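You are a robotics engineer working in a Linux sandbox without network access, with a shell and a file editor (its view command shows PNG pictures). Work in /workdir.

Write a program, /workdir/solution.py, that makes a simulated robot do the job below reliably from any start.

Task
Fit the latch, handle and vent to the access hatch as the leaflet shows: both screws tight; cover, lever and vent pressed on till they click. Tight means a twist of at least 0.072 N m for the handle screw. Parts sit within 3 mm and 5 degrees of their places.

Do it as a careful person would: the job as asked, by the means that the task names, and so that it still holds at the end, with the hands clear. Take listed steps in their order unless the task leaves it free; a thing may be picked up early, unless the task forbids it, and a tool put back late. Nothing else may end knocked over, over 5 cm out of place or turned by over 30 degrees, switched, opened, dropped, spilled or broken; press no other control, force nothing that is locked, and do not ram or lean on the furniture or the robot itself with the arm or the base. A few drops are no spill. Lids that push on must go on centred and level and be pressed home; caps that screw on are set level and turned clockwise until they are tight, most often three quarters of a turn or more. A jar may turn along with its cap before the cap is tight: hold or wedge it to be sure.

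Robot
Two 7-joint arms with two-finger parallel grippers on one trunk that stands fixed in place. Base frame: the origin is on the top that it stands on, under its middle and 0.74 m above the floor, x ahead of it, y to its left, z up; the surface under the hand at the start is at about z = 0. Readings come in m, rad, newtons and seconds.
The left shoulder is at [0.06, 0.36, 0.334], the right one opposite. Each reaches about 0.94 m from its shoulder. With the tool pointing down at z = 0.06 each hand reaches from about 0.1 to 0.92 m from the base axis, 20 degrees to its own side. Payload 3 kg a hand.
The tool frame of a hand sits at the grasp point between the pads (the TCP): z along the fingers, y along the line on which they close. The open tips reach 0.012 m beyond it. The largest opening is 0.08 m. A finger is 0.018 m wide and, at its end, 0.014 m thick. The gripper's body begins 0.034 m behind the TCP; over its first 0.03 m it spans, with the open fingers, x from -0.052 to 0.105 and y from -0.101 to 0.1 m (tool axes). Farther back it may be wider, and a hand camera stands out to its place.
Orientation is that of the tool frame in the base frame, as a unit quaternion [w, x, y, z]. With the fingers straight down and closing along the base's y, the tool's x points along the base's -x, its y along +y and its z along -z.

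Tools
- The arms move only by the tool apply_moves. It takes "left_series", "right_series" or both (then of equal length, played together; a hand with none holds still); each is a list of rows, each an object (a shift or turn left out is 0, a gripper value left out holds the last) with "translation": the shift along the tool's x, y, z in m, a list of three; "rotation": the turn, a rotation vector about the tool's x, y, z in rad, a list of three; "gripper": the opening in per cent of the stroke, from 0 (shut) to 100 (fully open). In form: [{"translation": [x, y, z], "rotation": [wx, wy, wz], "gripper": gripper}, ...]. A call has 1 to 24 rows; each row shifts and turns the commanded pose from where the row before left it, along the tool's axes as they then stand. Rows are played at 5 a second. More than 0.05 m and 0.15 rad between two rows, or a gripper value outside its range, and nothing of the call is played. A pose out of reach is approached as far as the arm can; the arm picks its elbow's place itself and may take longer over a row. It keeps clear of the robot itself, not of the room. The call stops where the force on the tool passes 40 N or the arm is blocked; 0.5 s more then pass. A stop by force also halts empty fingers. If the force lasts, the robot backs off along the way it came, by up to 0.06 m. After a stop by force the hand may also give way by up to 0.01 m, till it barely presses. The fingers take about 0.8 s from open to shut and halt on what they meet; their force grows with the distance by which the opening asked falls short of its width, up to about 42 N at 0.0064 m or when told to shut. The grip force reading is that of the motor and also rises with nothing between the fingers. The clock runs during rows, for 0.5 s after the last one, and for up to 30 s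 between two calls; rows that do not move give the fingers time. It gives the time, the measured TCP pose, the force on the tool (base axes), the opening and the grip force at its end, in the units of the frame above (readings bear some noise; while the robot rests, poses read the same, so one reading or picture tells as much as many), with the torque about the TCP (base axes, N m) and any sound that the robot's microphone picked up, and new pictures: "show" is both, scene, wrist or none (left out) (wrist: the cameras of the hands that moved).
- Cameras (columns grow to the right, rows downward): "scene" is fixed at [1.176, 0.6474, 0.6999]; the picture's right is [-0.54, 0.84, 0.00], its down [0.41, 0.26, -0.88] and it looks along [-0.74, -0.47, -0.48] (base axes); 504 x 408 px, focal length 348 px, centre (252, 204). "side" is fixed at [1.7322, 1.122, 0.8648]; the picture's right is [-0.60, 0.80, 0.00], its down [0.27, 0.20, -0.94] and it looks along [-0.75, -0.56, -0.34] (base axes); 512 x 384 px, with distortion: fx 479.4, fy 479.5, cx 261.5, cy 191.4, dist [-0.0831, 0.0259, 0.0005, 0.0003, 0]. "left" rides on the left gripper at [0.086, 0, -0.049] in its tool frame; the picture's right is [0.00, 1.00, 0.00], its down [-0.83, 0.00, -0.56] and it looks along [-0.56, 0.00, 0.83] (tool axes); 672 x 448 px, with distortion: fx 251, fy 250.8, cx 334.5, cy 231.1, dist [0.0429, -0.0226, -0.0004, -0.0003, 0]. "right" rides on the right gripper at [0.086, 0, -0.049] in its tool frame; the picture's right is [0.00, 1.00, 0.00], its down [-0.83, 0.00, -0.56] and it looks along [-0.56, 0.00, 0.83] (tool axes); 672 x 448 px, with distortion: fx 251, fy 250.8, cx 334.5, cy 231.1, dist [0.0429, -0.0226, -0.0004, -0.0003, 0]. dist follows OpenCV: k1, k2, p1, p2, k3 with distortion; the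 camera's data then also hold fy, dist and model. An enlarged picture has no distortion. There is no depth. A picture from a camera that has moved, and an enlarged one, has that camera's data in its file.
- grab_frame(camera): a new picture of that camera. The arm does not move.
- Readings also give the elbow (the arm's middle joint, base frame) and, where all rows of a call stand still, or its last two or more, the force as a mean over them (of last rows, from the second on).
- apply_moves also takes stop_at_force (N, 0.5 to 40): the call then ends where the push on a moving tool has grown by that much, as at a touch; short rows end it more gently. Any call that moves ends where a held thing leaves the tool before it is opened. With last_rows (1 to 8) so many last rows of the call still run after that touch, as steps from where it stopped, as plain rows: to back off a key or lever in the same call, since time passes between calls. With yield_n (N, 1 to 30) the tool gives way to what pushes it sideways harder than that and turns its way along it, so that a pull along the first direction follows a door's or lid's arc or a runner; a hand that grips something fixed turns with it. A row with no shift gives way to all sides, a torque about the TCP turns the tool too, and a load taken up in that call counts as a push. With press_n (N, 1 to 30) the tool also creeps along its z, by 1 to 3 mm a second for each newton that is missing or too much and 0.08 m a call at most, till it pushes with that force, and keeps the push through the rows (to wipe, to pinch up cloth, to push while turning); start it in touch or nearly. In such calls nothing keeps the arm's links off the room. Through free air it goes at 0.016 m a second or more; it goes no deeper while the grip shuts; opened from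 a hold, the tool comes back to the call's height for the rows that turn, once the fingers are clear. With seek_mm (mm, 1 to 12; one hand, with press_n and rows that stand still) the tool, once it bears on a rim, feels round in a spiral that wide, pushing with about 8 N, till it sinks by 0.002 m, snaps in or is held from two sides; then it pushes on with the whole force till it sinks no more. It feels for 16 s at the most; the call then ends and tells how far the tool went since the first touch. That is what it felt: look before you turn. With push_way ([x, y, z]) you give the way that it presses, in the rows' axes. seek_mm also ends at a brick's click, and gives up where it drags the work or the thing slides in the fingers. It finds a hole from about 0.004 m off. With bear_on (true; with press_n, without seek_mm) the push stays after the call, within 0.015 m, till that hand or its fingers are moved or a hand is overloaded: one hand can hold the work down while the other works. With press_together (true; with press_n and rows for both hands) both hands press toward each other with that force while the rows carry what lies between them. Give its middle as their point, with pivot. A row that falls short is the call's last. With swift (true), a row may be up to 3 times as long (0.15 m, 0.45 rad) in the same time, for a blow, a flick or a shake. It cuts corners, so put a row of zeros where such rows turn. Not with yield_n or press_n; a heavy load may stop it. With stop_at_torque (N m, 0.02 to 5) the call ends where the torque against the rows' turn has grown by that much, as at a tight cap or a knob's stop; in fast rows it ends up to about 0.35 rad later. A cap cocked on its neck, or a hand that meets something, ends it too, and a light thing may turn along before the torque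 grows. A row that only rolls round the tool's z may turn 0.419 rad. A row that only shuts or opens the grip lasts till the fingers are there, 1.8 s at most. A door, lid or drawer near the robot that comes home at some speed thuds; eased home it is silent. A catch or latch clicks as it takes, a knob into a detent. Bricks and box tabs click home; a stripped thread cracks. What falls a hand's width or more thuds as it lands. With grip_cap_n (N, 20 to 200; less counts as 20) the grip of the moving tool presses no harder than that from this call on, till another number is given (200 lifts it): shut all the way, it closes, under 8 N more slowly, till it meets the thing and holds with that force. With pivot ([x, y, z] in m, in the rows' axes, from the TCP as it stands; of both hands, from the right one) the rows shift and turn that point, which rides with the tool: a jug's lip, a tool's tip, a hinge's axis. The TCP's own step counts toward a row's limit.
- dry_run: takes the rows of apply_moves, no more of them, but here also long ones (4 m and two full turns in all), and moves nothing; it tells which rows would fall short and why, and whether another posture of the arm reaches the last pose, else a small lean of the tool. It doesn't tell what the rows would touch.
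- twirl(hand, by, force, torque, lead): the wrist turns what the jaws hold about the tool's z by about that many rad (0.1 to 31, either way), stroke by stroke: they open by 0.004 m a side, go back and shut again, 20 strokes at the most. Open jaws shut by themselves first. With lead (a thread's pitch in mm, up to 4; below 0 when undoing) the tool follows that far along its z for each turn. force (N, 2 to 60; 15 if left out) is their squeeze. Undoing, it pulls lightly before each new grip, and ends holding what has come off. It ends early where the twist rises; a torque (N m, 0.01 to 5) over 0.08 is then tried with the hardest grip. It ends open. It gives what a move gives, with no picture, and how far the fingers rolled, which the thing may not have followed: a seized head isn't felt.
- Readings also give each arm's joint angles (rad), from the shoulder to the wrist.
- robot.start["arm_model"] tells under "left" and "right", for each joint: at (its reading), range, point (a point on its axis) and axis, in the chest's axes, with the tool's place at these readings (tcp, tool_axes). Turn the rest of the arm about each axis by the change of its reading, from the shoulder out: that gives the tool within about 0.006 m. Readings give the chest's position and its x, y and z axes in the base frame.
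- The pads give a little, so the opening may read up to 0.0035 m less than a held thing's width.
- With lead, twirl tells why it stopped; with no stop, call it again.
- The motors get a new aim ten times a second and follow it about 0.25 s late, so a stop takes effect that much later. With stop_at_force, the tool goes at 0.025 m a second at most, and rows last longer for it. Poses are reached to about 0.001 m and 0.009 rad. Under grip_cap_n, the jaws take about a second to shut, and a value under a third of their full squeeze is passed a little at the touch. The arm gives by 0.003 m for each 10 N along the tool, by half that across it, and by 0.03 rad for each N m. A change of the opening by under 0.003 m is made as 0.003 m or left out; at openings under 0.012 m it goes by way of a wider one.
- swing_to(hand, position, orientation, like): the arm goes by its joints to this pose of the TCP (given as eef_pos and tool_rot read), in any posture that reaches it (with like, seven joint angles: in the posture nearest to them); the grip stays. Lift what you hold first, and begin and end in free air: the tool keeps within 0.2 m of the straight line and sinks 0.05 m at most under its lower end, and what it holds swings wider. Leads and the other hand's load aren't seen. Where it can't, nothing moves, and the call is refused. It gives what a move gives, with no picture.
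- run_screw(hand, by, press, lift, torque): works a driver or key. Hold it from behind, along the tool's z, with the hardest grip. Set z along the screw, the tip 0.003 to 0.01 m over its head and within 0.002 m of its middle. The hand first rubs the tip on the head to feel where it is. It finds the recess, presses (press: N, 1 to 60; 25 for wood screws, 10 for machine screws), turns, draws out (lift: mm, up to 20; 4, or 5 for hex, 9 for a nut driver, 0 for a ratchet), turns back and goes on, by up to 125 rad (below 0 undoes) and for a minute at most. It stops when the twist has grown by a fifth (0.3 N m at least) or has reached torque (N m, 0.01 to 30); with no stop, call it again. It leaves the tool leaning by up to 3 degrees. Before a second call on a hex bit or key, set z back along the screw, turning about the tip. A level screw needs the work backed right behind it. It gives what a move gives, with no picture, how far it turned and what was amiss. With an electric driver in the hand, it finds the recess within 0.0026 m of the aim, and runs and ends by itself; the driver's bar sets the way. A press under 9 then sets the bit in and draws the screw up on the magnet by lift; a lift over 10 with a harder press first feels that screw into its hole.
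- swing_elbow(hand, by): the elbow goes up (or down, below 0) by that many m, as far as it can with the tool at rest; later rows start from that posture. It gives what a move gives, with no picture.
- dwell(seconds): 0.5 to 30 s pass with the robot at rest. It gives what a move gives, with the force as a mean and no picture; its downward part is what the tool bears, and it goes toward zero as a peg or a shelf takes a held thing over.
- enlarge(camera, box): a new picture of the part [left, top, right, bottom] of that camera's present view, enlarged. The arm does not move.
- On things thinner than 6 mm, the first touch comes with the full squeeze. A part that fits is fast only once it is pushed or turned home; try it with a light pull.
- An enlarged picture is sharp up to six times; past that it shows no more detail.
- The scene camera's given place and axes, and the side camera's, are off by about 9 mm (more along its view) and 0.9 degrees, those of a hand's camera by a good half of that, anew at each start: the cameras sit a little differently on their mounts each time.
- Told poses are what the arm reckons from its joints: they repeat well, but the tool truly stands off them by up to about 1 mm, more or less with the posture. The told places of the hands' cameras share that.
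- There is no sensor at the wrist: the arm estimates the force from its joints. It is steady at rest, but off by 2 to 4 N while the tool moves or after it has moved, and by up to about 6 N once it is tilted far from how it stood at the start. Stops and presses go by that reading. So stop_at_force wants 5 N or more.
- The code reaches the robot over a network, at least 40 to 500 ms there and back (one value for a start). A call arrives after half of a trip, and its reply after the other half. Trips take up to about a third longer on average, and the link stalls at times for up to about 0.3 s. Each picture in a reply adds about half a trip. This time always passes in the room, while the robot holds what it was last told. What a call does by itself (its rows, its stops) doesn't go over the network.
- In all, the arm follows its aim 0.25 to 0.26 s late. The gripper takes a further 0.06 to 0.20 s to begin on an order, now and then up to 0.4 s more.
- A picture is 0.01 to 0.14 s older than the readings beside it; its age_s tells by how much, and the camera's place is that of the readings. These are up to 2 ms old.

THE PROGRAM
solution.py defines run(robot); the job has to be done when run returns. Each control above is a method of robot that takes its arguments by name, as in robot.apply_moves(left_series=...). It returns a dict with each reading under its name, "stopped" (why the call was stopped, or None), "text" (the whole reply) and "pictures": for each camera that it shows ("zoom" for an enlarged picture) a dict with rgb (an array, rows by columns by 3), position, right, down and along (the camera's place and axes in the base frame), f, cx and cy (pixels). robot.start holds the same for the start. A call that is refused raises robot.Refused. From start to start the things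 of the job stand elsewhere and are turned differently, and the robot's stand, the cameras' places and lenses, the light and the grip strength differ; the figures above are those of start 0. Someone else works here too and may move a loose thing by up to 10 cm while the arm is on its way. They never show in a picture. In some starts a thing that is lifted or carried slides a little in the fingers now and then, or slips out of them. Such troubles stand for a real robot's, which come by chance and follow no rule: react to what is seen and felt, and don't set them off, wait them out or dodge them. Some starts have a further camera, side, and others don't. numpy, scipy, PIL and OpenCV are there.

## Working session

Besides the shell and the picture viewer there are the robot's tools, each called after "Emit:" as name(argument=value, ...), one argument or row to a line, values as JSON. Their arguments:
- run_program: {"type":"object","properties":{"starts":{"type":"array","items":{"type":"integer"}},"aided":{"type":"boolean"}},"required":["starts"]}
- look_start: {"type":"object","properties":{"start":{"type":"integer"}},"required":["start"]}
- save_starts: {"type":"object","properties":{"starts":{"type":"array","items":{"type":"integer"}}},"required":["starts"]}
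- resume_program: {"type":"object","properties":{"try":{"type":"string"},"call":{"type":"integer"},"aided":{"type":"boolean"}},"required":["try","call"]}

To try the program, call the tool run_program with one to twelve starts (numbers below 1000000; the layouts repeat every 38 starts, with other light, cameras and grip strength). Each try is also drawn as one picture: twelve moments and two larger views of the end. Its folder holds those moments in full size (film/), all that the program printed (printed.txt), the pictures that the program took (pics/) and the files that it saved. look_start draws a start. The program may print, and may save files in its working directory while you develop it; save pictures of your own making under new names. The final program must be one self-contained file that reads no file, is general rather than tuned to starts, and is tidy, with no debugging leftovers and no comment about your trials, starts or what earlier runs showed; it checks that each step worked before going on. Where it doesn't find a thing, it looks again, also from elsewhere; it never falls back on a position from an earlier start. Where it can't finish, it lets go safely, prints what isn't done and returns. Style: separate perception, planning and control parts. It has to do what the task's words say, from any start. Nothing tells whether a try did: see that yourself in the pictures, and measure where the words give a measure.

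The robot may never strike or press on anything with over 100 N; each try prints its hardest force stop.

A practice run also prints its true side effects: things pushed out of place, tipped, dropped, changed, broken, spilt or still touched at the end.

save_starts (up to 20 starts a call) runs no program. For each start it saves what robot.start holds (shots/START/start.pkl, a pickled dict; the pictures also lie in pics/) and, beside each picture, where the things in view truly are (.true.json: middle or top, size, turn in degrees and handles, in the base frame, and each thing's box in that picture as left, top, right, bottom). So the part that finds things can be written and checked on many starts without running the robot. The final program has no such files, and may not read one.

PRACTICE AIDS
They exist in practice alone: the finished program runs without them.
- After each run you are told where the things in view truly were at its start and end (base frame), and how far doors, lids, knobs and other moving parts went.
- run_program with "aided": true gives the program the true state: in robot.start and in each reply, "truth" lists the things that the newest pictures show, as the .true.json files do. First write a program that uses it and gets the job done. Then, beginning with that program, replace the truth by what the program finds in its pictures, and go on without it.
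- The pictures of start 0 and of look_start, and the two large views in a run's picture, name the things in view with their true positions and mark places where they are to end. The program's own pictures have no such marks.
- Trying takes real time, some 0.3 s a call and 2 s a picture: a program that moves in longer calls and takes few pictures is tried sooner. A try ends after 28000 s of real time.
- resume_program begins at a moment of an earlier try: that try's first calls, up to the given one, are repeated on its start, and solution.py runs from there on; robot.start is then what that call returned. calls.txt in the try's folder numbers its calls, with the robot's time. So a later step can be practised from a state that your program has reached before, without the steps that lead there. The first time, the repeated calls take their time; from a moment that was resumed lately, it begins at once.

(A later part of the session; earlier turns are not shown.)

```bash
cd /workdir; cat src/b_parts.py src/c_perception.py
```

```text
class Kind:
    """A sort of part: its shape, its symmetries, where it can be pinched and how it can lie.

    A pinch is a point, the line along which the fingers close, the width there, and how far
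    the tips have to reach past the point for a safe hold (below zero they may stay short of it).
    A round part is the same after any turn about its z axis.
    """

    def __init__(self, name, shape, pinches=(), turns=1, is_round=False, ups=(EZ,), others=()):
        self.name, self.shape, self.is_round = name, shape.finish(), is_round
        self.pinches = [(np.array(point) * MM, unit(axis), width * MM, past * MM) for point, axis, width, past in pinches]
        self.turns, turns = turns, 24 if is_round else turns
        self.symmetries = [other @ turn(EZ, 2 * math.pi * i / turns) for other in (np.eye(4), *others)
                           for i in range(turns)]
        self.corners = shape.corners()
        self.middle = (self.corners.min(0) + self.corners.max(0)) / 2
        self.radius = np.linalg.norm(self.corners - self.middle, axis=1).max()
        self.ups = [unit(up) for up in ups]

    def lying(self, up, x, y, yaw, level=0.0):
        """The pose in which the part rests on a level top with that side up and its middle over x, y."""
        rotation = rotations(EZ, yaw) @ axes_from(up, EY if abs(up[1]) < 0.9 else EZ).T
        middle = rotation @ self.middle
        return frame((x - middle[0], y - middle[1], level - (self.corners @ up).min()), rotation)


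HATCH_TOP = 55 * MM
SPINDLE_AXIS = shift(-62 * MM, 38 * MM)
VENT_AXIS = shift(62 * MM, -22 * MM)
SCREW_PITCH = 19.5 * MM
SCREW_TOP = 4 * MM * EZ
# The walls around the vent's hole by which the hatch can be dragged: where, along which yaw, how thick.
HATCH_WALLS = (((0.1037, -0.022, 0.05), 90 * DEG, 42.5 * MM), ((0.062, -0.0733, 0.05), 0.0, 61.5 * MM))


def hatch_shape():
    shape = Shape(3).box((-125, 125), (-95, 95), (15, 55))
    shape.square((-62, 38, 55), (53.4, 53.4)).ring((-62, 38, 52.5), 25.2).ring((62, -22, 55), 45)
    shape.ring((-81.5, 38, 52.5), 5.6).ring((-42.5, 38, 52.5), 5.6).square((-62, 95, 33), (21.6, 20), EY)
    for xs in ((-109, -43), (43, 109)):
        shape.box(xs, (-104, -95), (15, 57), drawn=False)
    return shape.box((-123, 123), (-93, 93), (0, 15), drawn=False)


def latch_shape():
    shape = Shape(1.5).box((-10, 10), (-19, 57.3), (0, 18.4)).box((-28, 28), (57.3, 60.3), (0, 18.4), 0.3)
    shape.box((-7, 7), (58.3, 71), (2.7, 15.7), 2.3)
    return shape.square((0, 0, 18.4), (9.6, 9.6)).square((0, 0, 0), (9.6, 9.6), -EZ)


def plate_shape():
    shape = Shape(1.5).box((-26, 26), (-26, 26), (0, 9.8))
    for z, up in ((9.8, 1), (0, -1)):
        shape.ring((0, 0, z), 13.2, up).ring((-19.5, 0, z), 6, up).ring((19.5, 0, z), 6, up)
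    return shape


def vent_shape():
    shape = Shape(2).cylinder(58, (12, 20.7)).cylinder(43, (0, 12))
    for index, diameter in enumerate((46, 40, 34, 28, 22, 16, 10, 5)):
        shape.ring((0, 0, 20.7), diameter, dark=(-1) ** index)
    return shape


def cover_shape():
    return Shape(1.5).box((-29.5, 29.5), (-29.5, 29.5), (0, 14.8), 0.4).ring((0, 0, 14.8), 15)


def cassette_shape():
    return Shape(1.2).cylinder(24, (0, 9.5)).ring((0, 0, 9.5), 15).ring((0, 0, 0), 15, -1)


def screw_shape():
    shape = Shape(0.8).cylinder(9, (0, 1.5), rims=(-1,)).cylinder(9, (0.5, 3.9), radius=1.3, rims=(1,))
    shape.ring((0, 0, 4), 7.1, dark=0).ring((0, 0, 4), 5.8, dark=0)
    return shape.cylinder(4.8, (-22.1, 0), radius=0.9, rims=(-1,))


def lever_shape():
    shape = Shape(2).cylinder(20, (1.2, 42.8)).cylinder(16, (0, 44.8), drawn=False)
    shape.ring((0, 0, 44.8), 16, dark=0).ring((0, 0, 0), 18, -1, 0).square((0, 0, 0), (8.8, 8.8), -EZ)
    shape.box((0, 111.6), (-8.9, 8.9), (30.2, 43.3), 3.2)
    for side in (1, -1):
        shape.square((59.6, 0, 36.75 + 6.55 * side), (99.2, 13), side * EZ, 0, 0.3)
        shape.square((59.6, 8.9 * side, 36.75), (99.2, 8.3), side * EY, 0, 0.3)
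    return shape


def driver_shape():
    """Its origin is the tip of the bit."""
    shape = Shape(3).box((-20.9, 20.9), (-20.9, 20.9), (112.5, 220.7), 6.2).cylinder(28.6, (94.5, 113), rims=(-1,))
    for side in (1, -1):
        shape.square((20.9 * side, 0, 158.5), (25.8, 64), side * EX)
    shape.cylinder(6.7, (0, 87), rims=()).cylinder(18, (86, 95), drawn=False)
    return shape.box((-3, 3), (-21, 31), (99, 110), drawn=False)


HATCH = Kind("hatch", hatch_shape())
LATCH = Kind("latch", latch_shape(), [((0, 43, 9.2), EX, 20, -4.5), ((0, 25, 9.2), EZ, 18.4, -4.5),
                                      ((0, 26, 9.2), EX, 20, -4.5)],
             ups=(EZ, -EZ, (0.972, -0.236, 0), (-0.972, -0.236, 0)))
SPINDLE = Kind("spindle", Shape(1.5).box((-3.9, 3.9), (-3.9, 3.9), (-36, 36), 0.8),
               [((0, 0, 27), EY, 8, 2), ((0, 0, 0), EY, 8, 1)], turns=4, ups=(EX,), others=[turn(EX, math.pi)])
CASSETTE = Kind("cassette", cassette_shape(), [((0, 0, 4.75), EY, 24, -0.5), ((0, 0, 4.75), EZ, 9.5, 0)],
                is_round=True, ups=(EZ, EX), others=[shift(z=9.5 * MM) @ turn(EX, math.pi)])
PLATE = Kind("plate", plate_shape(), [((0, 0, 4.9), EY, 52, -1.5), ((0, 0, 4.9), EX, 52, -1.5)], turns=2,
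             ups=(EZ, -EZ, EX, EY))
SCREW = Kind("screw", screw_shape(), [((0, 0, 1.7), EY, 9, 2.5), ((0, 0, -9.1), (-0.116, 0, 0.993), 26.6, 2)],
             is_round=True, ups=((0.993, 0, 0.116), EX))
COVER = Kind("cover", cover_shape(), [((0, 0, 7.4), EY, 59, -3.5)], turns=4, ups=(EZ, -EZ, EX))
LEVER = Kind("lever", lever_shape(), [((0, 0, 10), EX, 20, 2), ((0, 0, 18), EY, 20, 2)]
             + [((x, 0, 36.75), *across) for x in (38, 23, 56, 76) for across in ((EY, 18, -1.5), (EZ, 13.1, -3))],
             ups=(EY, -EY, -EZ))
VENT = Kind("vent", vent_shape(), [((0, 0, 16.3), EY, 58, -0.5)], is_round=True, ups=(EZ, -EZ))
DRIVER = Kind("driver", driver_shape(), [((0, 0, 192), EY, 41.8, 9)])

# Where each part goes, in the leaflet's order: its place in the hatch's frame, how far short of
# that place the fingers let go of it, and the straight way by which it gets that far.
Seat = collections.namedtuple("Seat", "name kind home short way")
SEATS = [Seat(name, kind, home, np.array(short) * MM, np.array(way) * MM) for name, kind, home, short, way in (
    ("latch", LATCH, shift(-62 * MM, 37.7 * MM, 23.5 * MM), (0, 27, 0), (0, -58, 0)),
    ("spindle", SPINDLE, SPINDLE_AXIS @ shift(z=54 * MM), (0, 0, 0), (0, 0, -42)),
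    ("cassette", CASSETTE, SPINDLE_AXIS @ shift(z=42 * MM), (0, 0, 9.3), (0, 0, -43)),
    ("rose plate", PLATE, SPINDLE_AXIS @ shift(z=52.5 * MM), (0, 0, 0), (0, 0, -42)),
    ("first screw", SCREW, SPINDLE_AXIS @ shift(-SCREW_PITCH, 0, 62.3 * MM), (0, 0, 9.5), (0, 0, -20)),
    ("second screw", SCREW, SPINDLE_AXIS @ shift(SCREW_PITCH, 0, 62.3 * MM), (0, 0, 9.5), (0, 0, -20)),
    ("rose cover", COVER, SPINDLE_AXIS @ shift(z=55 * MM), (0, 0, 1), (0, 0, -39)),
    ("lever", LEVER, SPINDLE_AXIS @ flat(0, 0, 70 * MM, -90 * DEG), (0, 0, 5), (0, 0, -20)),
    ("vent", VENT, VENT_AXIS @ shift(z=43 * MM), (0, 0, 2), (0, 0, -15)))]


def holders_shape():
    """The blocks that hold driver, spindle and lever. The origin is on the bench under the driver."""
    shape = Shape(2.5).box((-52.7, 52.7), (-35, 35), (0, 70)).ring((0, 0, 70), 11)
    shape.box((-45, 71), (101.3, 141.3), (0, 20)).ring((-32, 121.3, 20), 12.5)
    shape.ring((10, 121.3, 20), 6.5).ring((52, 121.3, 20), 6.5)
    shape.box((-25, 94), (188.2, 217.8), (0, 12), 2.5).box((82.3, 94), (188.2, 217.8), (9, 42), 2.5)
    return shape.box((-14.4, -6.6), (199, 206.8), (12, 28), 0.5).finish()


def leaflet_shape():
    """The leaflet on its stand, seen from the same origin as the holders."""
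    shape = Shape().box((18, 452), (-330, -100), (58, 74), drawn=False)
    for xs in ((24, 62), (406, 444)):
        shape.box(xs, (-330, -115), (0, 60), drawn=False)
    return shape.box((21, 449), (-373, -43), (195, 211), drawn=False, rotation=rotations(EX, -54 * DEG))


def surroundings_shape():
    """The bench, and with room to spare what stands beside the work."""
    shape = Shape().box((-900, 1500), (-900, 900), (-100, 0), drawn=False)
    shape.box((10, 462), (-560, -285), (0, 350), drawn=False)
    return shape.box((575, 1100), (-900, -80), (0, 900), drawn=False).box((600, 1100), (-80, 270), (0, 60), drawn=False)


def landmarks_shape():
    """What shows the bench from afar: the holders, the driver in its holder and the leaflet."""
    shape, page = holders_shape(), Shape(12).box((26, 446), (-353, -47), (196, 200), rotation=rotations(EX, -54 * DEG))
    shape.edges = np.vstack([shape.edges, DRIVER.shape.edges, page.edges])
    shape.solids += DRIVER.shape.solids + page.solids
    return shape


PLATE_IN_RECESS = plate_shape().square((0, 0, 2.5), (53.2, 53.2), dark=0).finish()
SCREW_HOLE = Shape(0.8).ring((0, 0, 0), 6).cylinder(5, (-3, -2), drawn=False).finish()
HOLDERS = holders_shape()
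LANDMARKS = landmarks_shape()
LEAFLET = leaflet_shape()
SURROUNDINGS = surroundings_shape()
DRIVER_IN_HOLDER = shift(z=6 * MM)
SPINDLE_IN_HOLDER = shift(-32 * MM, 121.3 * MM, 40 * MM)


def hand_shape(opening):
    """The gripper in the tool frame. The first four solids are the pads."""
    shape, half = Shape(), opening / MM / 2
    for x, zs, ys in ((6, (-6, 12), (0, 14)), (9, (-6, 9), (0, 14)),
                      (10, (-14, -6), (3, 20)), (10.5, (-34, -14), (8, 26))):
        for side in (-1, 1):
            shape.box((-x, x), sorted(side * (half + y) for y in ys), zs, drawn=False)
    for xs, y, zs in (((-22, 22), 103, (-64, -34)), ((-32, 32), 104, (-104, -56)), ((-53, -28), 18, (-84, -43)),
                      ((28, 72), 8, (-104, -68)), ((-46, 46), 100, (-152, -104))):
        shape.box(xs, (-y, y), zs, drawn=False)
    shape.box((73, 98), (-18, 18), (-80, -52), drawn=False, rotation=rotations(EY, -34 * DEG))
    return shape.cylinder(96, (-200, -152), drawn=False)


# ======================================================================================
# Perception: pictures and model matching
# ======================================================================================

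class Picture:
    """A picture without distortion. Its true place is the told one times the mount's error."""

    def __init__(self, data, mount=None):
        self.rgb = np.ascontiguousarray(data["rgb"])
        self.focal, self.centre = data["f"], np.array([data["cx"], data["cy"]])
        if "dist" in data:
            matrix = np.array([[data["f"], 0, data["cx"]], [0, data["fy"], data["cy"]], [0, 0, 1]])
            plain = np.array([[data["f"], 0, data["cx"]], [0, data["f"], data["cy"]], [0, 0, 1]])
            self.rgb = cv2.undistort(self.rgb, matrix, np.array(data["dist"], float), None, plain)
        self.centre = self.centre - 0.5
        axes = Rotation.from_matrix(np.column_stack([data["right"], data["down"], data["along"]])).as_matrix()
        self.told = frame(data["position"], axes)
        self.mount = np.eye(4) if mount is None else mount
        self.size = np.array(self.rgb.shape[1::-1])
        self.in_the_way = []
        self.tones = cv2.GaussianBlur(tones_of(self.rgb), (0, 0), 0.7)

    @property
    def pose(self):
        return self.told @ self.mount

    def edges(self):
        return edge_pixels(self)

    def project(self, points, pose=None):
        local = apply(inverse(self.pose if pose is None else pose), points)
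        depth = np.maximum(local[..., 2], 1e-3)
        return self.centre + self.focal * local[..., :2] / depth[..., None], depth

    def shows(self, pixels, margin=3):
        return np.all((pixels > margin) & (pixels < self.size - 1 - margin), -1)

    def ray(self, pixels):
        pixels = np.asarray(pixels, float)
        local = np.concatenate([(pixels - self.centre) / self.focal, np.ones(pixels.shape[:-1] + (1,))], -1)
        return unit(local) @ self.pose[:3, :3].T


def tones_of(rgb):
    """Brightness and two hues on a logarithmic scale, so that steps do not depend on the light."""
    log = np.log(rgb.astype(np.float32) + 12)
    mixing = np.array([[0.3, 0.5, 0.2], [1, 0, -1], [-0.5, 1, -0.5]], np.float32)
    return log @ mixing.T


def sample(image, pixels):
    """The image's values at an array of pixels (..., 2)."""
    shape = pixels.shape[:-1]
    points = pixels.reshape(-1, 2).astype(np.float32)
    width = 1024
    padded = np.zeros((-(-max(len(points), 1) // width) * width, 2), np.float32)
    padded[:len(points)] = points
    values = cv2.remap(image, padded.reshape(-1, width, 2), None, cv2.INTER_LINEAR, borderMode=cv2.BORDER_REPLICATE)
    return values.reshape((-1,) + image.shape[2:])[:len(points)].reshape(shape + image.shape[2:])


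def hidden(points, eye, solids, grow=0.0):
    """Which points are hidden from the eye. Unless it is grown, a solid does not hide what lies in it."""
    blocked = np.zeros(len(points), bool)
    if not len(points):
        return blocked
    middle = points.mean(0)
    spread = np.linalg.norm(points - middle, axis=1).max()
    sight = eye - middle
    for is_round, pose, half in solids:
        offset = pose[:3, 3] - middle
        nearest = np.clip(offset @ sight / (sight @ sight), 0, 1) * sight
        if np.linalg.norm(offset - nearest) > spread + np.linalg.norm(half) + grow:
            continue
        start = (points - pose[:3, 3]) @ pose[:3, :3]
        way = (eye - points) @ pose[:3, :3]
        way[np.abs(way) < 1e-9] = 1e-9
        size = half + grow
        ends = np.sort([(-size - start) / way, (size - start) / way], 0)
        enter, leave = ends[0].max(1), ends[1].min(1)
        if is_round:
            a, b = np.sum(way[:, :2] ** 2, 1), np.sum(start[:, :2] * way[:, :2], 1)
            root = np.sqrt(np.maximum(b * b - a * (np.sum(start[:, :2] ** 2, 1) - size[0] ** 2), 0))
            enter, leave = np.maximum(enter, (-b - root) / a), np.minimum(leave, (-b + root) / a)
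        crossing = (enter < leave) & (leave > 0) & (enter < 1)
        blocked |= crossing if grow else crossing & ~is_inside(is_round, half + 0.3 * MM, start)
    return blocked


def visible_edges(shape, eye):
    """The edge points seen from an eye in the shape's frame: points, tangents, darker sides, weights."""
    points, tangents, first, second, darker, radius, weights = shape.columns()
    sight = unit(eye - points)
    facing_first, facing_second = np.sum(sight * first, 1), np.sum(sight * second, 1)
    outline = facing_first * facing_second < 0
    across = unit(np.cross(tangents, sight))
    across *= np.sign(np.sum(across * (first + second), 1))[:, None]
    points = points + radius[:, None] * np.where(outline[:, None], across, unit(first + second))
    crease = np.select([radius < 1.1 * MM, radius < 2.2 * MM], [1.0, 0.3], 0.0)
    weights = weights * np.where(outline, 1.0, crease * (facing_first > 0.12) * (facing_second > 0))
    weights = weights * np.linalg.norm(np.cross(tangents, sight), axis=1)
    keep = weights > 0.05
    keep[keep] = ~hidden(points[keep], eye, shape.solids)
    return points[keep], tangents[keep], darker[keep], weights[keep]


class EdgeMatches:
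    """For each edge point of a shape that a picture shows, the picture's edges near it."""

    FAINT = 0.022

    def __init__(self, picture, camera, shape, pose, reach, blockers):
        eye = camera[:3, 3]
        points, tangents, darker, weights = visible_edges(shape, apply(inverse(pose), eye))
        points, tangents, darker = apply(pose, points), tangents @ pose[:3, :3].T, darker @ pose[:3, :3].T
        pixels, depth = picture.project(points, camera)
        keep = picture.shows(pixels)
        keep[keep] = ~hidden(points[keep], eye, blockers, -0.5 * MM)
        keep[keep] = ~hidden(points[keep], eye, picture.in_the_way, 0.8 * MM)
        self.share = weights[keep].sum() / max(weights.sum(), 1e-9)
        self.points, self.weights, self.pixels = points[keep], weights[keep], pixels[keep]
        self.scale = picture.focal / (np.median(depth[keep]) if keep.any() else 1.0)
        along = unit(picture.project(self.points + tangents[keep] * 1e-4, camera)[0] - self.pixels)
        self.normals = along[:, ::-1] * (-1, 1)
        toward_dark = picture.project(self.points + darker[keep] * 1e-4, camera)[0] - self.pixels
        polarity = np.sign(np.sum(toward_dark * self.normals, 1)) * np.any(darker[keep] != 0, 1)
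        axial = -np.sum(self.normals * (self.pixels - picture.centre), 1) / picture.focal
        self.slopes = np.column_stack([self.normals, axial]) @ camera[:3, :3].T * (picture.focal / depth[keep])[:, None]
        self.find_edges(picture, along, polarity, max(reach * self.scale, 3.0),
                        np.clip(shape.spacing * self.scale / 4, 0.7, 3.0))

    def find_edges(self, picture, along, polarity, reach, width):
        steps = np.arange(-math.ceil(reach) - 2, math.ceil(reach) + 3, dtype=float)
        lines = self.pixels[:, None] + steps[:, None] * self.normals[:, None]
        profile = sum(sample(picture.tones, lines + side * width * along[:, None]) for side in (-1, 0, 1)) / 3
        slope = (profile[:, 2:] - profile[:, :-2]) / 2
        strength = np.linalg.norm(slope, axis=2)
        strength[slope[:, :, 0] * polarity[:, None] > 0] = 0
        before, peak, after = strength[:, :-2], strength[:, 1:-1], strength[:, 2:]
        is_peak = (peak > before) & (peak >= after) & picture.shows(lines[:, 2:-2], 1)
        self.offsets = steps[2:-2] + np.where(is_peak, (before - after) / np.minimum(
            2 * (before + after - 2 * peak), -1e-9), 0)
        self.strength = np.where(is_peak, peak, 0)
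        self.belief = self.strength ** 2 / (self.strength ** 2 + self.FAINT ** 2)

    def pull(self, expected, blur):
        """Where each point's edge most likely lies, and how sure that is."""
        near = self.belief * np.exp(-0.5 * ((self.offsets - expected[:, None]) / blur) ** 2)
        votes = near * np.sqrt(self.strength) + 1e-12
        best = near.max(1)
        return np.sum(votes * self.offsets, 1) / votes.sum(1), best / (best + 0.15)

    def support(self, blur):
        """The weighted count of the points that have an edge at their place, and of all points."""
        best = np.max(self.belief * np.exp(-0.5 * (self.offsets / blur) ** 2), 1)
        return float(best @ self.weights), float(self.weights.sum())


def twist_slopes(matches, pivot):
    """How the matches' pixels move with a shift and a turn about the pivot, in the pivot's axes."""
    axes = pivot[:3, :3]
    return np.hstack([matches.slopes @ axes, np.cross(matches.points - pivot[:3, 3], matches.slopes) @ axes])


def twisted(pivot, twist):
    """The motion that a twist about the pivot stands for."""
    return pivot @ frame(twist[:3], rotation_of(twist[3:])) @ inverse(pivot)


def spread(x, y, z, roll, pitch, yaw):
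    """How far a pose may be off: three shifts in millimetres and three turns in degrees."""
    return np.maximum([x * MM, y * MM, z * MM, roll * DEG, pitch * DEG, yaw * DEG], 1e-6)


class Fit:
    """Refines a shape's pose on pictures, and with mount_spread also the error of the camera's mount.

    The pose moves about the pivot, as far as its spread allows. Each place from which the
    pictures were taken may be off by what the arm's readings are.
    """

    ARM_ERROR = spread(0.4, 0.4, 0.4, 0.05, 0.05, 0.05)
    FINEST = 0.15 * MM
    # The edge points of one picture err together, so they count as no more than so many.
    INDEPENDENT = 16

    def __init__(self, pictures, shape, pose, pose_spread, reach, blockers=(), pivot=None, mount_spread=None, start=0):
        self.pictures, self.shape, self.blockers, self.first_pose = pictures, shape, blockers, pose
        self.pivot = frame(apply(pose, shape.corners().mean(0))) if pivot is None else pivot
        places = [tuple(np.round(p.told[:3, 3] / (3 * MM))) for p in pictures]
        self.stations = [sorted(set(places)).index(place) for place in places]
        count = len(set(places))
        spreads = [pose_spread, np.full(6, 1e-6) if mount_spread is None else mount_spread]
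        self.stiffness = np.concatenate(spreads + [self.ARM_ERROR if count > 1 else np.full(6, 1e-6)] * count) ** -2.0
        self.state = np.zeros(len(self.stiffness))
        self.state[:6] = start
        self.information = np.diag(self.stiffness)
        while reach > 0.5 * MM:
            self.improve(reach, reach / 2.5)
            reach /= 2.5
        self.improve(0.5 * MM, 0.4 * MM)
        final = self.matches(1 * MM)
        counts = np.array([m.support(max(1.0, 0.35 * MM * m.scale)) for m in final])
        found, self.count = counts.sum(0)
        self.score, self.evidence = found / max(self.count, 8), found - 0.5 * self.count
        self.share = max(m.share for m in final)
        self.merit = self.score * min(1.0, 0.4 + self.share)

    @property
    def pose(self):
        return rigid(twisted(self.pivot, self.state[:6]) @ self.first_pose)

    @property
    def mount_change(self):
        return twisted(np.eye(4), self.state[6:12])

    def camera(self, index):
        own = self.state[12 + 6 * self.stations[index]:][:6]
        return self.pictures[index].pose @ self.mount_change @ twisted(np.eye(4), own)

    def matches(self, reach):
        return [EdgeMatches(p, self.camera(i), self.shape, self.pose, reach, self.blockers)
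                for i, p in enumerate(self.pictures)]

    def improve(self, reach, next_reach):
        matches = self.matches(reach)
        slopes = []
        for i, m in enumerate(matches):
            rows = np.zeros((len(m.points), len(self.state)))
            rows[:, :6] = twist_slopes(m, moved(self.pivot, self.pivot[:3, :3] @ self.state[:3]))
            rows[:, 6:12] = rows[:, 12 + 6 * self.stations[i]:][:, :6] = -twist_slopes(m, self.camera(i))
            slopes.append(rows)
        step = np.zeros(len(self.state))
        for blur in np.geomspace(reach / 2, max(next_reach / 2.5, self.FINEST), 5):
            self.information, pull = np.diag(self.stiffness), -self.stiffness * self.state
            for m, rows in zip(matches, slopes):
                width = max(blur * m.scale, 1.0)
                target, sure = m.pull(rows @ step, width)
                weights = sure * m.weights * min(1.0, self.INDEPENDENT / max(m.weights.sum(), 1)) / (0.6 * width) ** 2
                self.information += rows.T @ (rows * weights[:, None])
                pull += rows.T @ (weights * target)
            step = np.linalg.solve(self.information, pull)
        self.state += step
```

```bash
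cd /workdir; cat src/c_search.py src/d_kinematics.py
```

```text
# ======================================================================================
# Perception: searching the bench
# ======================================================================================

def edge_pixels(picture):
    """The pixels on edges, with a second pixel further along the edge, and how plain each edge is."""
    across, down = (cv2.Sobel(picture.tones, cv2.CV_32F, *order, scale=1 / 8) for order in ((1, 0), (0, 1)))
    xx, yy, xy = np.sum(across * across, 2), np.sum(down * down, 2), np.sum(across * down, 2)
    strength = np.sqrt((xx + yy) / 2 + np.hypot((xx - yy) / 2, xy))
    rows, columns = np.nonzero(strength > 0.014)
    angles = np.arctan2(2 * xy[rows, columns], (xx - yy)[rows, columns]) / 2
    pixels, normals = np.column_stack([columns, rows]), np.column_stack([np.cos(angles), np.sin(angles)])
    peak = strength[rows, columns]
    keep = (peak >= sample(strength, pixels + normals)) & (peak > sample(strength, pixels - normals))
    keep &= picture.shows(pixels)
    return pixels[keep], (pixels + normals[:, ::-1] * (-1, 1))[keep], (peak ** 2 / (peak ** 2 + 0.045 ** 2))[keep]


def unexplained_edges(picture, known):
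    """The picture's edge pixels without those that belong to the known shapes at their poses."""
    pixels, further, belief = picture.edges
    drawn = np.zeros((*picture.size[::-1], 2), np.float32)
    for shape, pose in known:
        points, tangents, _, _ = visible_edges(shape, apply(inverse(pose), place_of(picture.pose)))
        (starts, depth), (ends, _) = (picture.project(apply(pose, points + side * shape.spacing * tangents))
                                      for side in (-0.6, 0.6))
        for i in np.nonzero(picture.shows(starts, -20))[0]:
            cv2.line(drawn, starts[i].round().astype(int), ends[i].round().astype(int),
                     unit(ends[i] - starts[i]).tolist(), max(3, round(2.5 * MM * picture.focal / depth[i])))
    keep = np.abs(np.sum(drawn[pixels[:, 1], pixels[:, 0]] * (further - pixels), 1)) < 0.95
    return pixels[keep], further[keep], belief[keep]


def outline_of(solid):
    shape = Shape()
    shape.solids = [solid]
    return shape.corners()


class EdgeMap:
    """The edges of several pictures laid onto level planes over a patch, sorted by their direction.

    Edges at a plane's height fall together in all pictures. The patch is given in the origin's axes.
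    """

    DIRECTIONS = 8
    LAYER = 4 * MM

    def __init__(self, pictures, origin, patch, cell, known=()):
        self.pictures, self.origin, self.cell = pictures, origin, cell
        self.known = [solid for shape, pose in known for solid in shape.placed(pose)]
        self.edges = [unexplained_edges(picture, known) for picture in pictures]
        self.low = np.array(patch[0], float)
        self.size = np.ceil((patch[1] - self.low) / cell).astype(int) + 1
        self.grid = np.stack(np.meshgrid(*(np.arange(n) for n in self.size)), -1) * cell + self.low
        self.layers = {}

    def cells(self, picture, directions, height):
        """Where rays from the camera meet the plane."""
        eye = apply(inverse(self.origin), place_of(picture.pose))
        ways = directions @ self.origin[:3, :3]
        return (eye[:2] + ways[:, :2] * (height - eye[2]) / np.minimum(ways[:, 2:], -0.05) - self.low) / self.cell

    def seen(self, picture, height):
        """Which cells of the plane a picture shows."""
        def paint(directions, value):
            hull = cv2.convexHull(self.cells(picture, directions, height).astype(np.float32))
            cv2.fillConvexPoly(mask, np.round(hull * 8).astype(np.int32), value, shift=3)

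        mask = np.zeros(self.size[::-1], np.uint8)
        paint(picture.ray(np.array([(0, 0), (1, 0), (1, 1), (0, 1)]) * (picture.size - 9) + 4), 1)
        for solid in [*self.known, *picture.in_the_way]:
            corners = outline_of(solid)
            if corners[:, 2].max() > height + 1 * MM:
                corners[:, 2] = np.maximum(corners[:, 2], height)
                paint(unit(corners - place_of(picture.pose)), 0)
        return cv2.erode(mask, np.ones((3, 3), np.uint8))

    def layer(self, index):
        if index not in self.layers:
            height = index * self.LAYER
            total = np.zeros((*self.size[::-1], self.DIRECTIONS), np.float32)
            count = np.zeros(self.size[::-1], np.float32)
            for picture, (pixels, further, belief) in zip(self.pictures, self.edges):
                mask = self.seen(picture, height)
                x, y, w, h = cv2.boundingRect(mask)
                if w * h:
                    at, to = (self.cells(picture, picture.ray(p), height) - (x, y) for p in (pixels, further))
                    keep = np.all((at > 0) & (at < (w - 1, h - 1)), 1)
                    angles = np.arctan2(*(to - at)[keep].T[::-1]) * self.DIRECTIONS / math.pi
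                    columns, rows = np.round(at[keep]).astype(int).T
                    found = np.zeros((h, w, self.DIRECTIONS), np.float32)
                    for near in (np.floor(angles), np.floor(angles) + 1):
                        np.maximum.at(found, (rows, columns, near.astype(int) % self.DIRECTIONS),
                                      (belief[keep] * np.minimum(2 - 2 * np.abs(angles - near), 1)).astype(np.float32))
                    found = 0.3 * found + 0.7 * cv2.dilate(found, np.ones((3, 3), np.uint8))
                    total[y:y + h, x:x + w] += found * mask[y:y + h, x:x + w, None]
                    count += mask
            mean = total / (count[..., None] + 0.4)
            clutter = cv2.blur(mean.mean(2), (9, 9))
            self.layers[index] = np.ascontiguousarray((mean - clutter[..., None]).transpose(2, 0, 1))
        return self.layers[index]

    def scores(self, points, tangents, weights):
        """How well edge points match the map, for each cell that their origin may lie over."""
        scores = np.zeros(self.size[::-1], np.float32)
        directions = np.round(np.arctan2(tangents[:, 1], tangents[:, 0]) * self.DIRECTIONS / math.pi).astype(int)
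        steps = np.round(points / (self.cell, self.cell, self.LAYER)).astype(int)
        w, h = self.size
        for (x, y, z), direction, weight in zip(steps, directions % self.DIRECTIONS, weights / weights.sum()):
            into = scores[max(-y, 0):h - max(y, 0), max(-x, 0):w - max(x, 0)]
            cv2.scaleAdd(self.layer(z)[direction, max(y, 0):h + min(y, 0), max(x, 0):w + min(x, 0)], weight, into, into)
        return scores

    def search(self, shape, pose, yaws, allowed, count=1, most=48):
        """The best places of a shape that lies like the pose over the origin, turned by any of the yaws."""
        points, tangents, _, weights = visible_edges(shape, apply(inverse(pose), (0.01, 0.02, 3)))
        chosen = np.unique(np.linspace(0, len(points) - 1, most).round().astype(int))
        points, tangents, weights = apply(pose, points[chosen]), tangents[chosen] @ pose[:3, :3].T, weights[chosen]
        best, best_yaw = np.full(self.size[::-1], -1, np.float32), np.zeros(self.size[::-1], np.float32)
        for yaw in yaws:
            rotation = rotations(EZ, yaw)
            scores = self.scores(points @ rotation.T, tangents @ rotation.T, weights)
            best_yaw[scores > best] = yaw
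            np.maximum(best, scores, out=best)
        return self.peaks(best, best_yaw, pose, allowed, count)

    def peaks(self, best, best_yaw, pose, allowed, count):
        best, found = np.where(allowed, best, np.float32(-1)), []
        for _ in range(count):
            _, score, _, cell = cv2.minMaxLoc(best)
            x, y = self.low + np.array(cell) * self.cell
            found.append((score, self.origin @ flat(x, y, 0, best_yaw[cell[::-1]]) @ pose))
            cv2.circle(best, cell, round(14 * MM / self.cell), -1, -1)
        return found

    def spots(self, height):
        """How much each cell of a plane stands out from its surroundings, in all pictures that show it."""
        total, count = np.zeros((2, *self.size[::-1]), np.float32)
        width = 2 * round(13 * MM / self.cell) + 1
        for picture in self.pictures:
            mask = self.seen(picture, height)
            x, y, w, h = cv2.boundingRect(mask)
            if w * h:
                points = np.dstack([self.grid[y:y + h, x:x + w], np.full((h, w), height)])
                tones = sample(picture.tones, picture.project(apply(self.origin, points))[0])
                levels = np.clip((tones - (2, -1, -1)) * (70, 110, 110), 0, 255)
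                step = (levels - cv2.medianBlur(levels.astype(np.uint8), width)) / (70, 110, 110)
                contrast = np.clip(-step[..., 1] / 0.3, 0, 0.75) + np.clip(np.abs(step[..., 0]) / 0.9, 0, 0.6)
                total[y:y + h, x:x + w] += np.minimum(contrast, 1) * mask[y:y + h, x:x + w]
                count += mask
        return total / (count + 0.3)

    def search_screws(self, level, allowed, count):
        """The best places of spots that look like a screw lying at that level."""
        spots = cv2.GaussianBlur(self.spots(level + 3 * MM), (0, 0), 0.6 * MM / self.cell)
        lying = SCREW.lying(SCREW.ups[0], 0, 0, 0, level)
        axis = unit(lying[:3, 2] * (1, 1, 0))
        basis = np.array([axis, np.cross(EZ, axis)]) * MM

        def mean_at(rotation, places):
            steps = np.round(np.array(places) @ basis @ rotation.T / self.cell).astype(int) + margin
            return sum(padded[y:y + self.size[1], x:x + self.size[0]] for x, y, _ in steps) / len(places)

        margin = round(22 * MM / self.cell)
        padded = np.pad(spots, margin)
        best, best_yaw = np.full((2, *self.size[::-1]), -1, np.float32)
        for yaw in np.arange(36) * 10 * DEG:
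            rotation = rotations(EZ, yaw)
            inner = [mean_at(rotation, [(x + dx, 0) for dx in (-2.5, 0, 2.5)]) for x in (-8.5, 0, 8)]
            head = mean_at(rotation, [(10.5, -3.2), (10.5, 3.2)]) - mean_at(rotation, [(-10.5, -3.6), (-10.5, 3.6)])
            ends = [mean_at(rotation, [(side * x, y) for x in (17, 19) for y in (-1, 1)]) for side in (-1, 1)]
            sides = [mean_at(rotation, [(x, side * 7.5) for x in (-11, -6, -1, 4)]) for side in (-1, 1)]
            scores = (0.5 * np.min(inner, 0) + 0.5 * np.mean(inner, 0) + 0.2 * head
                      - 0.7 * np.max(ends, 0) - 0.35 * sum(sides))
            best_yaw[scores > best] = yaw
            np.maximum(best, scores, out=best)
        return self.peaks(best, best_yaw, lying, allowed, count)


def yellow_places(picture):
    """Where the yellow blobs of a picture would be if they were the driver's grip, with their sizes."""
    tones, eye = picture.tones, place_of(picture.pose)
    yellow = ((tones[..., 1] - np.median(tones[..., 1]) > 0.75) & (tones[..., 2] > 0.3)).astype(np.uint8)
    _, _, boxes, centres = cv2.connectedComponentsWithStats(cv2.morphologyEx(yellow, cv2.MORPH_CLOSE, np.ones((5, 5))))
    for area, ray in zip(boxes[1:, cv2.CC_STAT_AREA], picture.ray(centres[1:])):
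        distance = (0.17 - eye[2]) / min(ray[2], -0.2)
        size = area * (distance / picture.focal) ** 2 * (ray @ picture.pose[:3, 2]) ** 3
        if area > 40 and 600 * MM ** 2 < size < 8000 * MM ** 2:
            yield area, eye + ray * distance


def find_bench(picture, near):
    """The score and the pose of the holders, with the driver near a place."""
    edges = EdgeMap([picture], shift(near[0], near[1]), np.array([[-0.5, -0.5], [0.5, 0.5]]), 4 * MM)
    return edges.search(LANDMARKS, np.eye(4), np.arange(180) * 2 * DEG, np.linalg.norm(edges.grid, axis=-1) < 0.07,
                        most=150)[0]


def refine_bench(pictures, bench, known):
    edges = EdgeMap(pictures, bench, np.array([[-0.12, -0.1], [0.16, 0.28]]), 2 * MM, known)
    _, pose = edges.search(HOLDERS, np.eye(4), np.arange(-6, 6, 0.7) * DEG, np.linalg.norm(edges.grid, axis=-1) < 0.05,
                           most=200)[0]
    return Fit(pictures, HOLDERS, pose, spread(3, 3, 0, 0, 0, 1), 3 * MM, edges.known)


MOUNT_SPREAD = spread(4, 4, 9, 0.5, 0.5, 0.5)


def find_hatch(pictures, bench, patch, known):
    """The best fit of the hatch, for a camera whose mount may still be off."""
    edges = EdgeMap(pictures, bench, patch, 4 * MM, known)
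    _, pose = edges.search(HATCH.shape, np.eye(4), np.arange(180) * 2 * DEG, True, most=120)[0]
    return max((Fit(pictures, HATCH.shape, pose @ turn(EZ, half), spread(8, 8, 0, 0, 0, 3), reach, edges.known,
                    mount_spread=MOUNT_SPREAD) for half in (0, math.pi) for reach in (16 * MM, 30 * MM)),
               key=lambda fit: fit.score)


def calibrate(far, near, mount, hatch, blockers):
    """Sets the mount that the pictures share so that all of them agree on the hatch. Gives the last fit."""
    best, random = (None, None), np.random.default_rng(1)
    for attempt in range(8):
        mount[:] = mount if attempt == 0 else twisted(np.eye(4), random.normal(0, MOUNT_SPREAD * (attempt > 1)))
        pose = hatch
        for pictures, reach in ((far, 25), (far, 10), (far + near, 6), (far + near, 2)):
            fit = Fit(pictures, HATCH.shape, pose, spread(5, 5, 0, 0, 0, 2), reach * MM, blockers,
                      mount_spread=MOUNT_SPREAD)
            mount[:], pose = mount @ fit.mount_change, fit.pose
        if best[0] is None or fit.score > best[0].score:
            best = fit, mount.copy()
        if fit.score > 0.82:
            break
    mount[:] = best[1]
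    return best[0]


def best_fit(pictures, shape, poses, pose_spread, reach, blockers, restarts=0, pivot=None, worth="merit"):
    """The best fit from any of the poses, tried again so many times from near the first or the best one."""
    def fit_from(pose, reach, start=0):
        points = apply(pose, shape.corners())
        showing = [picture for picture in pictures if picture.shows(picture.project(points)[0]).mean() > 0.25]
        return Fit(showing or pictures, shape, pose, pose_spread, reach, blockers, pivot, start=start)

    worth, random = operator.attrgetter(worth), np.random.default_rng(1)
    best = max((fit_from(pose, reach) for pose in poses), key=worth)
    for attempt in range(restarts):
        aside = random.normal(0, 0.6 * pose_spread) * (attempt > 1)
        if attempt % 2:
            best = max(best, fit_from(poses[0], reach / 2, aside), key=worth)
        else:
            best = max(best, fit_from(best.first_pose, reach / (1 + attempt % 4), best.state[:6] + aside), key=worth)
    return best


def fit_held_screw(picture, poses, closing, blockers):
    """Finds the head of a pinched screw first, and then how far the shank has swung about it."""
    def pivot_of(pose):
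        top = apply(pose, SCREW_TOP)
        return frame(top, axes_from(top - place_of(picture.pose), closing))

    def best_of(twists, poses, reach):
        starts = [twisted(pivot_of(pose), twist) @ pose for pose in poses for twist in twists]
        return best_fit([picture], SCREW.shape, starts, spread(1, 0.7, 0.2, 4, 8, 4), reach, blockers, 0,
                        pivot_of(poses[0]), "evidence")

    fit = best_of([(x * MM, y * MM, 0, 0, 0, 0) for x in np.arange(-3, 3.1, 0.75) for y in (-0.6, 0, 0.6)], poses, 1.2 * MM)
    swung = best_of([(0, 0, 0, 0, pitch * DEG, 0) for pitch in range(-48, 49, 6)], [fit.pose], 1.2 * MM)
    return swung if swung.evidence > fit.evidence + 1 else fit


def fits_at_seat(kind, pictures, home, guess, blockers):
    """The believable fits of a part that was left at its seat, where it should be at home."""
    least = 0.5
    if kind is SCREW:
        upright = [shift(z=out * MM) for out in range(0, 15, 2)]
        tipped = [shift(z=-5 * MM) @ turn(bearing(around * DEG, 90 * DEG), 11 * DEG) @ shift(z=(5 + out) * MM)
                  for around in range(0, 360, 60) for out in (5, 8.5, 12)]
        fits = [best_fit(pictures, kind.shape, [home @ start for start in starts], spread(0.7, 0.7, 1, 4, 4, 0), 1.5 * MM,
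                         blockers, 0, frame(place_of(home))) for starts in (upright, tipped)]
        fits[1].merit -= 0.05
        # An empty hole looks much like a head, so the screw has to fit better than the hole does.
        least = max(0.55, best_fit(pictures, SCREW_HOLE, [home], spread(0.5, 0.5, 0.2, 0, 0, 0), 1 * MM, blockers).merit)
    else:
        fits = [best_fit(pictures, kind.shape, [home, guess], SEATED_SPREAD, 3 * MM, blockers, 2)]
    if max(fit.merit for fit in fits) < 0.7:
        fits.append(best_fit(pictures, kind.shape, [guess, home], COCKED_SPREAD, 5 * MM, blockers, 8))
        fits[-1].merit -= 0.05
    return [fit for fit in fits if fit.merit > least]


def attitudes(kind, thorough):
    """The ways a part may lie: its upward side, how high it is propped up, and whether it rests flat."""
    if kind is LEVER:
        rolled = [rotations(EX, roll * DEG) @ rotations(EY, pitch * DEG) @ EZ
                  for pitch in (0, -13, 13) for roll in (0, 65, 90, 115, 180, -65, -90, -115)]
        return ([(up, 0, False) for up in rolled] + [(up, 12 * MM, False) for up in rolled[:8]]
                + [(up, sunk * MM, False) for up in rolled[::8] for sunk in (-14, -28)])
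    found = [(up, 0, True) for up in kind.ups[:None if thorough else 1]]
    if thorough and kind is not SCREW:
        arounds = [0] if kind.is_round else np.arange(0, 360 / kind.turns, 45) * DEG
        found += [(bearing(around, slant * DEG), 0, False) for around in arounds for slant in (15, 30, 50, 75, 130, 155)]
    return found


def search_part(kind, pictures, bench, patch, known, levels, thorough):
    """Fits of the part at the likeliest places in a patch of the bench, the best first.

    Each level is a height and a test of the places at which a part can lie at that height.
    """
    cell = 1 * MM if kind is SCREW else np.clip(kind.radius / 18, 1.5 * MM, 3 * MM)
    edges, found = EdgeMap(pictures, bench, patch, cell, known), []
    places = apply(bench, np.dstack([edges.grid, np.zeros(edges.size[::-1])]))
    for height, can_lie in levels:
        allowed = np.array([can_lie(row) for row in places])
        if kind is SCREW:
            found += [(score, pose, True) for score, pose in edges.search_screws(height, allowed, 4)]
            continue
        for up, raised, is_flat in attitudes(kind, thorough):
            period = 2 * math.pi / (kind.turns if abs(up[2]) == 1 else 1)
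            yaws = [0] if kind.is_round and abs(up[2]) == 1 else np.arange(0, period, 1.6 * cell / kind.radius)
            found += [(score, pose, is_flat) for score, pose in edges.search(
                kind.shape, kind.lying(up, 0, 0, 0, height + raised), yaws, allowed, 2 if is_flat else 1)]
    fits = []
    for score, pose, is_flat in sorted(found, key=lambda item: -item[0])[:12]:
        if score > (0.35 if kind is SCREW else 0.2):
            fit = best_fit(pictures, kind.shape, [pose], LYING_SPREAD if is_flat else PROPPED_SPREAD,
                           (3 if is_flat else 8) * MM, edges.known)
            fit.is_flat, fit.merit = is_flat, fit.merit + (score - 0.6 if kind is SCREW else 0.03 * is_flat)
            fits.append(fit)
    return sorted(fits, key=lambda fit: -fit.merit)


LYING_SPREAD = spread(2, 2, 0.2, 0.3, 0.3, 4)
PROPPED_SPREAD = spread(5, 5, 5, 14, 14, 7)
STANDING_SPREAD = spread(2, 2, 0.5, 2, 2, 8)
DROOPING_SPREAD = spread(1, 1, 1.5, 2, 2, 3)
GLANCE_SPREAD = spread(1, 1, 0.7, 0, 0, 3)
SEATED_SPREAD = spread(1.5, 1.5, 3, 2, 2, 2)
COCKED_SPREAD = spread(2.5, 2.5, 4, 7, 7, 3)
NUDGED_SPREAD = spread(2, 2, 1, 5, 3, 8)
SLID_SPREAD = spread(5, 0.5, 5, 3, 12, 3)
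HELD_SPREAD = collections.defaultdict(lambda: spread(1, 0.3, 0.7, 0.5, 1, 1), {
    LEVER: spread(1, 0.4, 1, 2, 2, 2), SPINDLE: spread(1, 0.3, 0.7, 1, 2, 2)})


def resting_like(world, kind, pose):
    """The poses near the given one in which a part rests flat on the bench or on the hatch."""
    middle, up = apply(pose, kind.middle), pose[2, :3]
    spin = turn(EZ, math.atan2(up[1], up[0]) if kind.is_round and abs(up[2]) < 0.7 else 0)
    pose = pose @ spin
    up = max(kind.ups[:1] if kind is SCREW else kind.ups, key=lambda up: up @ pose[2, :3])
    plain = kind.lying(up, *middle[:2], 0, HATCH_TOP if apply(pose, kind.corners)[:, 2].min() > 0.04 else 0)
    yaw = yaw_of(pose @ inverse(plain))
    turns = (0, 15, -15, 180) if kind is SCREW else (0,)
    return [frame(middle) @ turn(EZ, yaw + angle * DEG) @ frame(-middle) @ plain for angle in turns]


# ======================================================================================
# Planning: the arms
# ======================================================================================

def angle_about(axis, a, b):
    """The turn about an axis that takes the vectors a to the vectors b."""
    return np.arctan2(np.cross(a, b) @ axis, np.sum(a * b, -1) - (a @ axis) * (b @ axis))


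def angles_about_two(first, second, a, b):
    """Both ways to take a to b by a turn about the second axis and then one about the first.

    The axes are at right angles. Each way comes with the mask of the rows for which it exists.
    """
    along_first, along_second = b @ first, a @ second
    rest = np.sum(a * a, -1) - along_first ** 2 - along_second ** 2
    across = np.sqrt(np.maximum(rest, 0))[:, None] * np.cross(first, second)
    middle = along_first[:, None] * first + along_second[:, None] * second
    return [(angle_about(first, c, b), angle_about(second, a, c), rest > 0)
            for c in (middle + across, middle - across)]


class Arm:
    """Kinematics of one arm, with its links as rows of spheres."""

    def __init__(self, start, side):
        model = start["arm_model"][side]
        chest = frame(start["chest position"], np.array(start["chest axes"]).T)
        self.side = side
        self.low, self.high = np.array(model["range"]).T
        self.axes = unit(np.array(model["axis"]) @ chest[:3, :3].T)
        self.points = apply(chest, model["point"])
        self.tool = chest @ frame(model["tcp"], Rotation.from_matrix(np.array(model["tool_axes"]).T).as_matrix())
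        straight = self.links(-np.array([model["at"]]))[0]
        self.axes = np.array([straight[i + 1, :3, :3] @ self.axes[i] for i in range(7)])
        self.points = np.array([apply(straight[i + 1], self.points[i]) for i in range(7)])
        self.tool = straight[7] @ self.tool
        self.shoulder, self.elbow, self.wrist = shoulder, elbow, wrist = self.points[[1, 3, 5]]
        upper, fore, across = self.axes[2], self.axes[4], self.axes[3]
        flange = apply(self.tool, (0, 0, -0.21))
        spheres = ([(0, shoulder - EZ * d, 0.085) for d in (0.1, 0.2, 0.28)]
                   + [(1, shoulder + self.axes[1] * d, 0.07) for d in (-0.06, 0.06)]
                   + [(2, shoulder + upper * np.sign(upper @ (elbow - shoulder)) * d, 0.068) for d in (0.1, 0.17, 0.24)]
                   + [(3, elbow + across * d, 0.062) for d in (-0.055, 0.055)]
                   + [(5, wrist - fore * np.sign(fore @ (wrist - elbow)) * d, 0.066) for d in (0.3, 0.23, 0.16)]
                   + [(5, wrist - fore * np.sign(fore @ (wrist - elbow)) * d + self.axes[5] * side, 0.056)
                      for d in (0.09, 0) for side in (-0.07, 0, 0.07)]
                   + [(6, flange + self.tool[:3, 2] * d, 0.052) for d in (-0.035, 0.01)])
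        self.sphere_links = np.array([link for link, _, _ in spheres])
        self.sphere_points = np.array([[*point, 1] for _, point, _ in spheres])
        self.radii = np.array([radius for _, _, radius in spheres])

    def links(self, joints):
        """For each posture, the motions of the foot and the seven links from the zero posture."""
        poses = np.tile(np.eye(4), (len(joints), 8, 1, 1))
        for i in range(7):
            step = np.tile(np.eye(4), (len(joints), 1, 1))
            step[:, :3, :3] = rotations(self.axes[i], joints[:, i])
            step[:, :3, 3] = self.points[i] - step[:, :3, :3] @ self.points[i]
            poses[:, i + 1] = poses[:, i] @ step
        return poses

    def forward(self, joints):
        return self.links(np.array([joints]))[0, 7] @ self.tool

    def postures(self, pose, last=None):
        """The elbow-bent postures within the joint ranges that put the tool at the pose."""
        if last is None:
            last = np.arange(self.low[6] + 0.03, self.high[6], 0.06)
        motion = pose @ inverse(self.tool)
        seen = apply(inverse(motion), self.shoulder) - self.points[6]
        seen = rotations(self.axes[6], last) @ seen + self.points[6] - self.wrist
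        upper, fore = self.shoulder - self.elbow, self.wrist - self.elbow
        cosine = (upper @ upper + fore @ fore - np.sum(seen ** 2, -1)) / (
            2 * np.linalg.norm(upper) * np.linalg.norm(fore))
        reached = np.abs(cosine) < 1
        last, seen = last[reached], seen[reached]
        bend = wrap(angle_about(self.axes[3], fore, upper) - np.arccos(cosine[reached]))
        found = [np.zeros((0, 7))]
        wanted = rotations(self.axes[3], -bend) @ upper - fore
        for fifth, sixth, exists in angles_about_two(self.axes[4], self.axes[5], seen, wanted):
            below = (rotations(self.axes[3], bend) @ rotations(self.axes[4], fifth)
                     @ rotations(self.axes[5], sixth) @ rotations(self.axes[6], last))
            above = motion[:3, :3] @ below.transpose(0, 2, 1)
            along = np.tile(self.axes[2], (len(last), 1))
            for first, second, _ in angles_about_two(self.axes[0], self.axes[1], along, above @ self.axes[2]):
                rest = rotations(self.axes[1], -second) @ rotations(self.axes[0], -first) @ above
                third = angle_about(self.axes[2], self.axes[1], rest @ self.axes[1])
                found.append(np.column_stack([first, second, third, bend, fifth, sixth, last])[exists])
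        found = np.vstack(found)
        return found[np.all((found > self.low) & (found < self.high), 1)]

    def spheres(self, links):
        """The centres of the spheres that wrap the arm, for each posture."""
        return np.einsum("nkij,kj->nki", links[:, self.sphere_links, :3], self.sphere_points)

    def slack(self, joints):
        """How far the postures are from the ends of the joint ranges."""
        return np.minimum(joints - self.low, self.high - joints).min(-1)

    def strain(self, joints):
        """A cost for postures near the ends of the ranges, stretched out or twisted round."""
        slack = self.slack(joints)
        near_end = 1.2 * np.maximum(1 - slack / 0.45, 0) ** 2 + 3 * np.maximum(1 - slack / 0.12, 0)
        stretched = np.maximum(1.0 - joints[:, 3], 0)
        twisted_round = np.maximum(np.abs(joints[:, [2, 4]]) - 1.4, 0).sum(1) + 3 * np.maximum(0.1 - joints[:, 5], 0)
        return near_end + 2 * stretched + twisted_round + 0.1 * np.abs(joints[:, [2, 4]]).sum(1)
```

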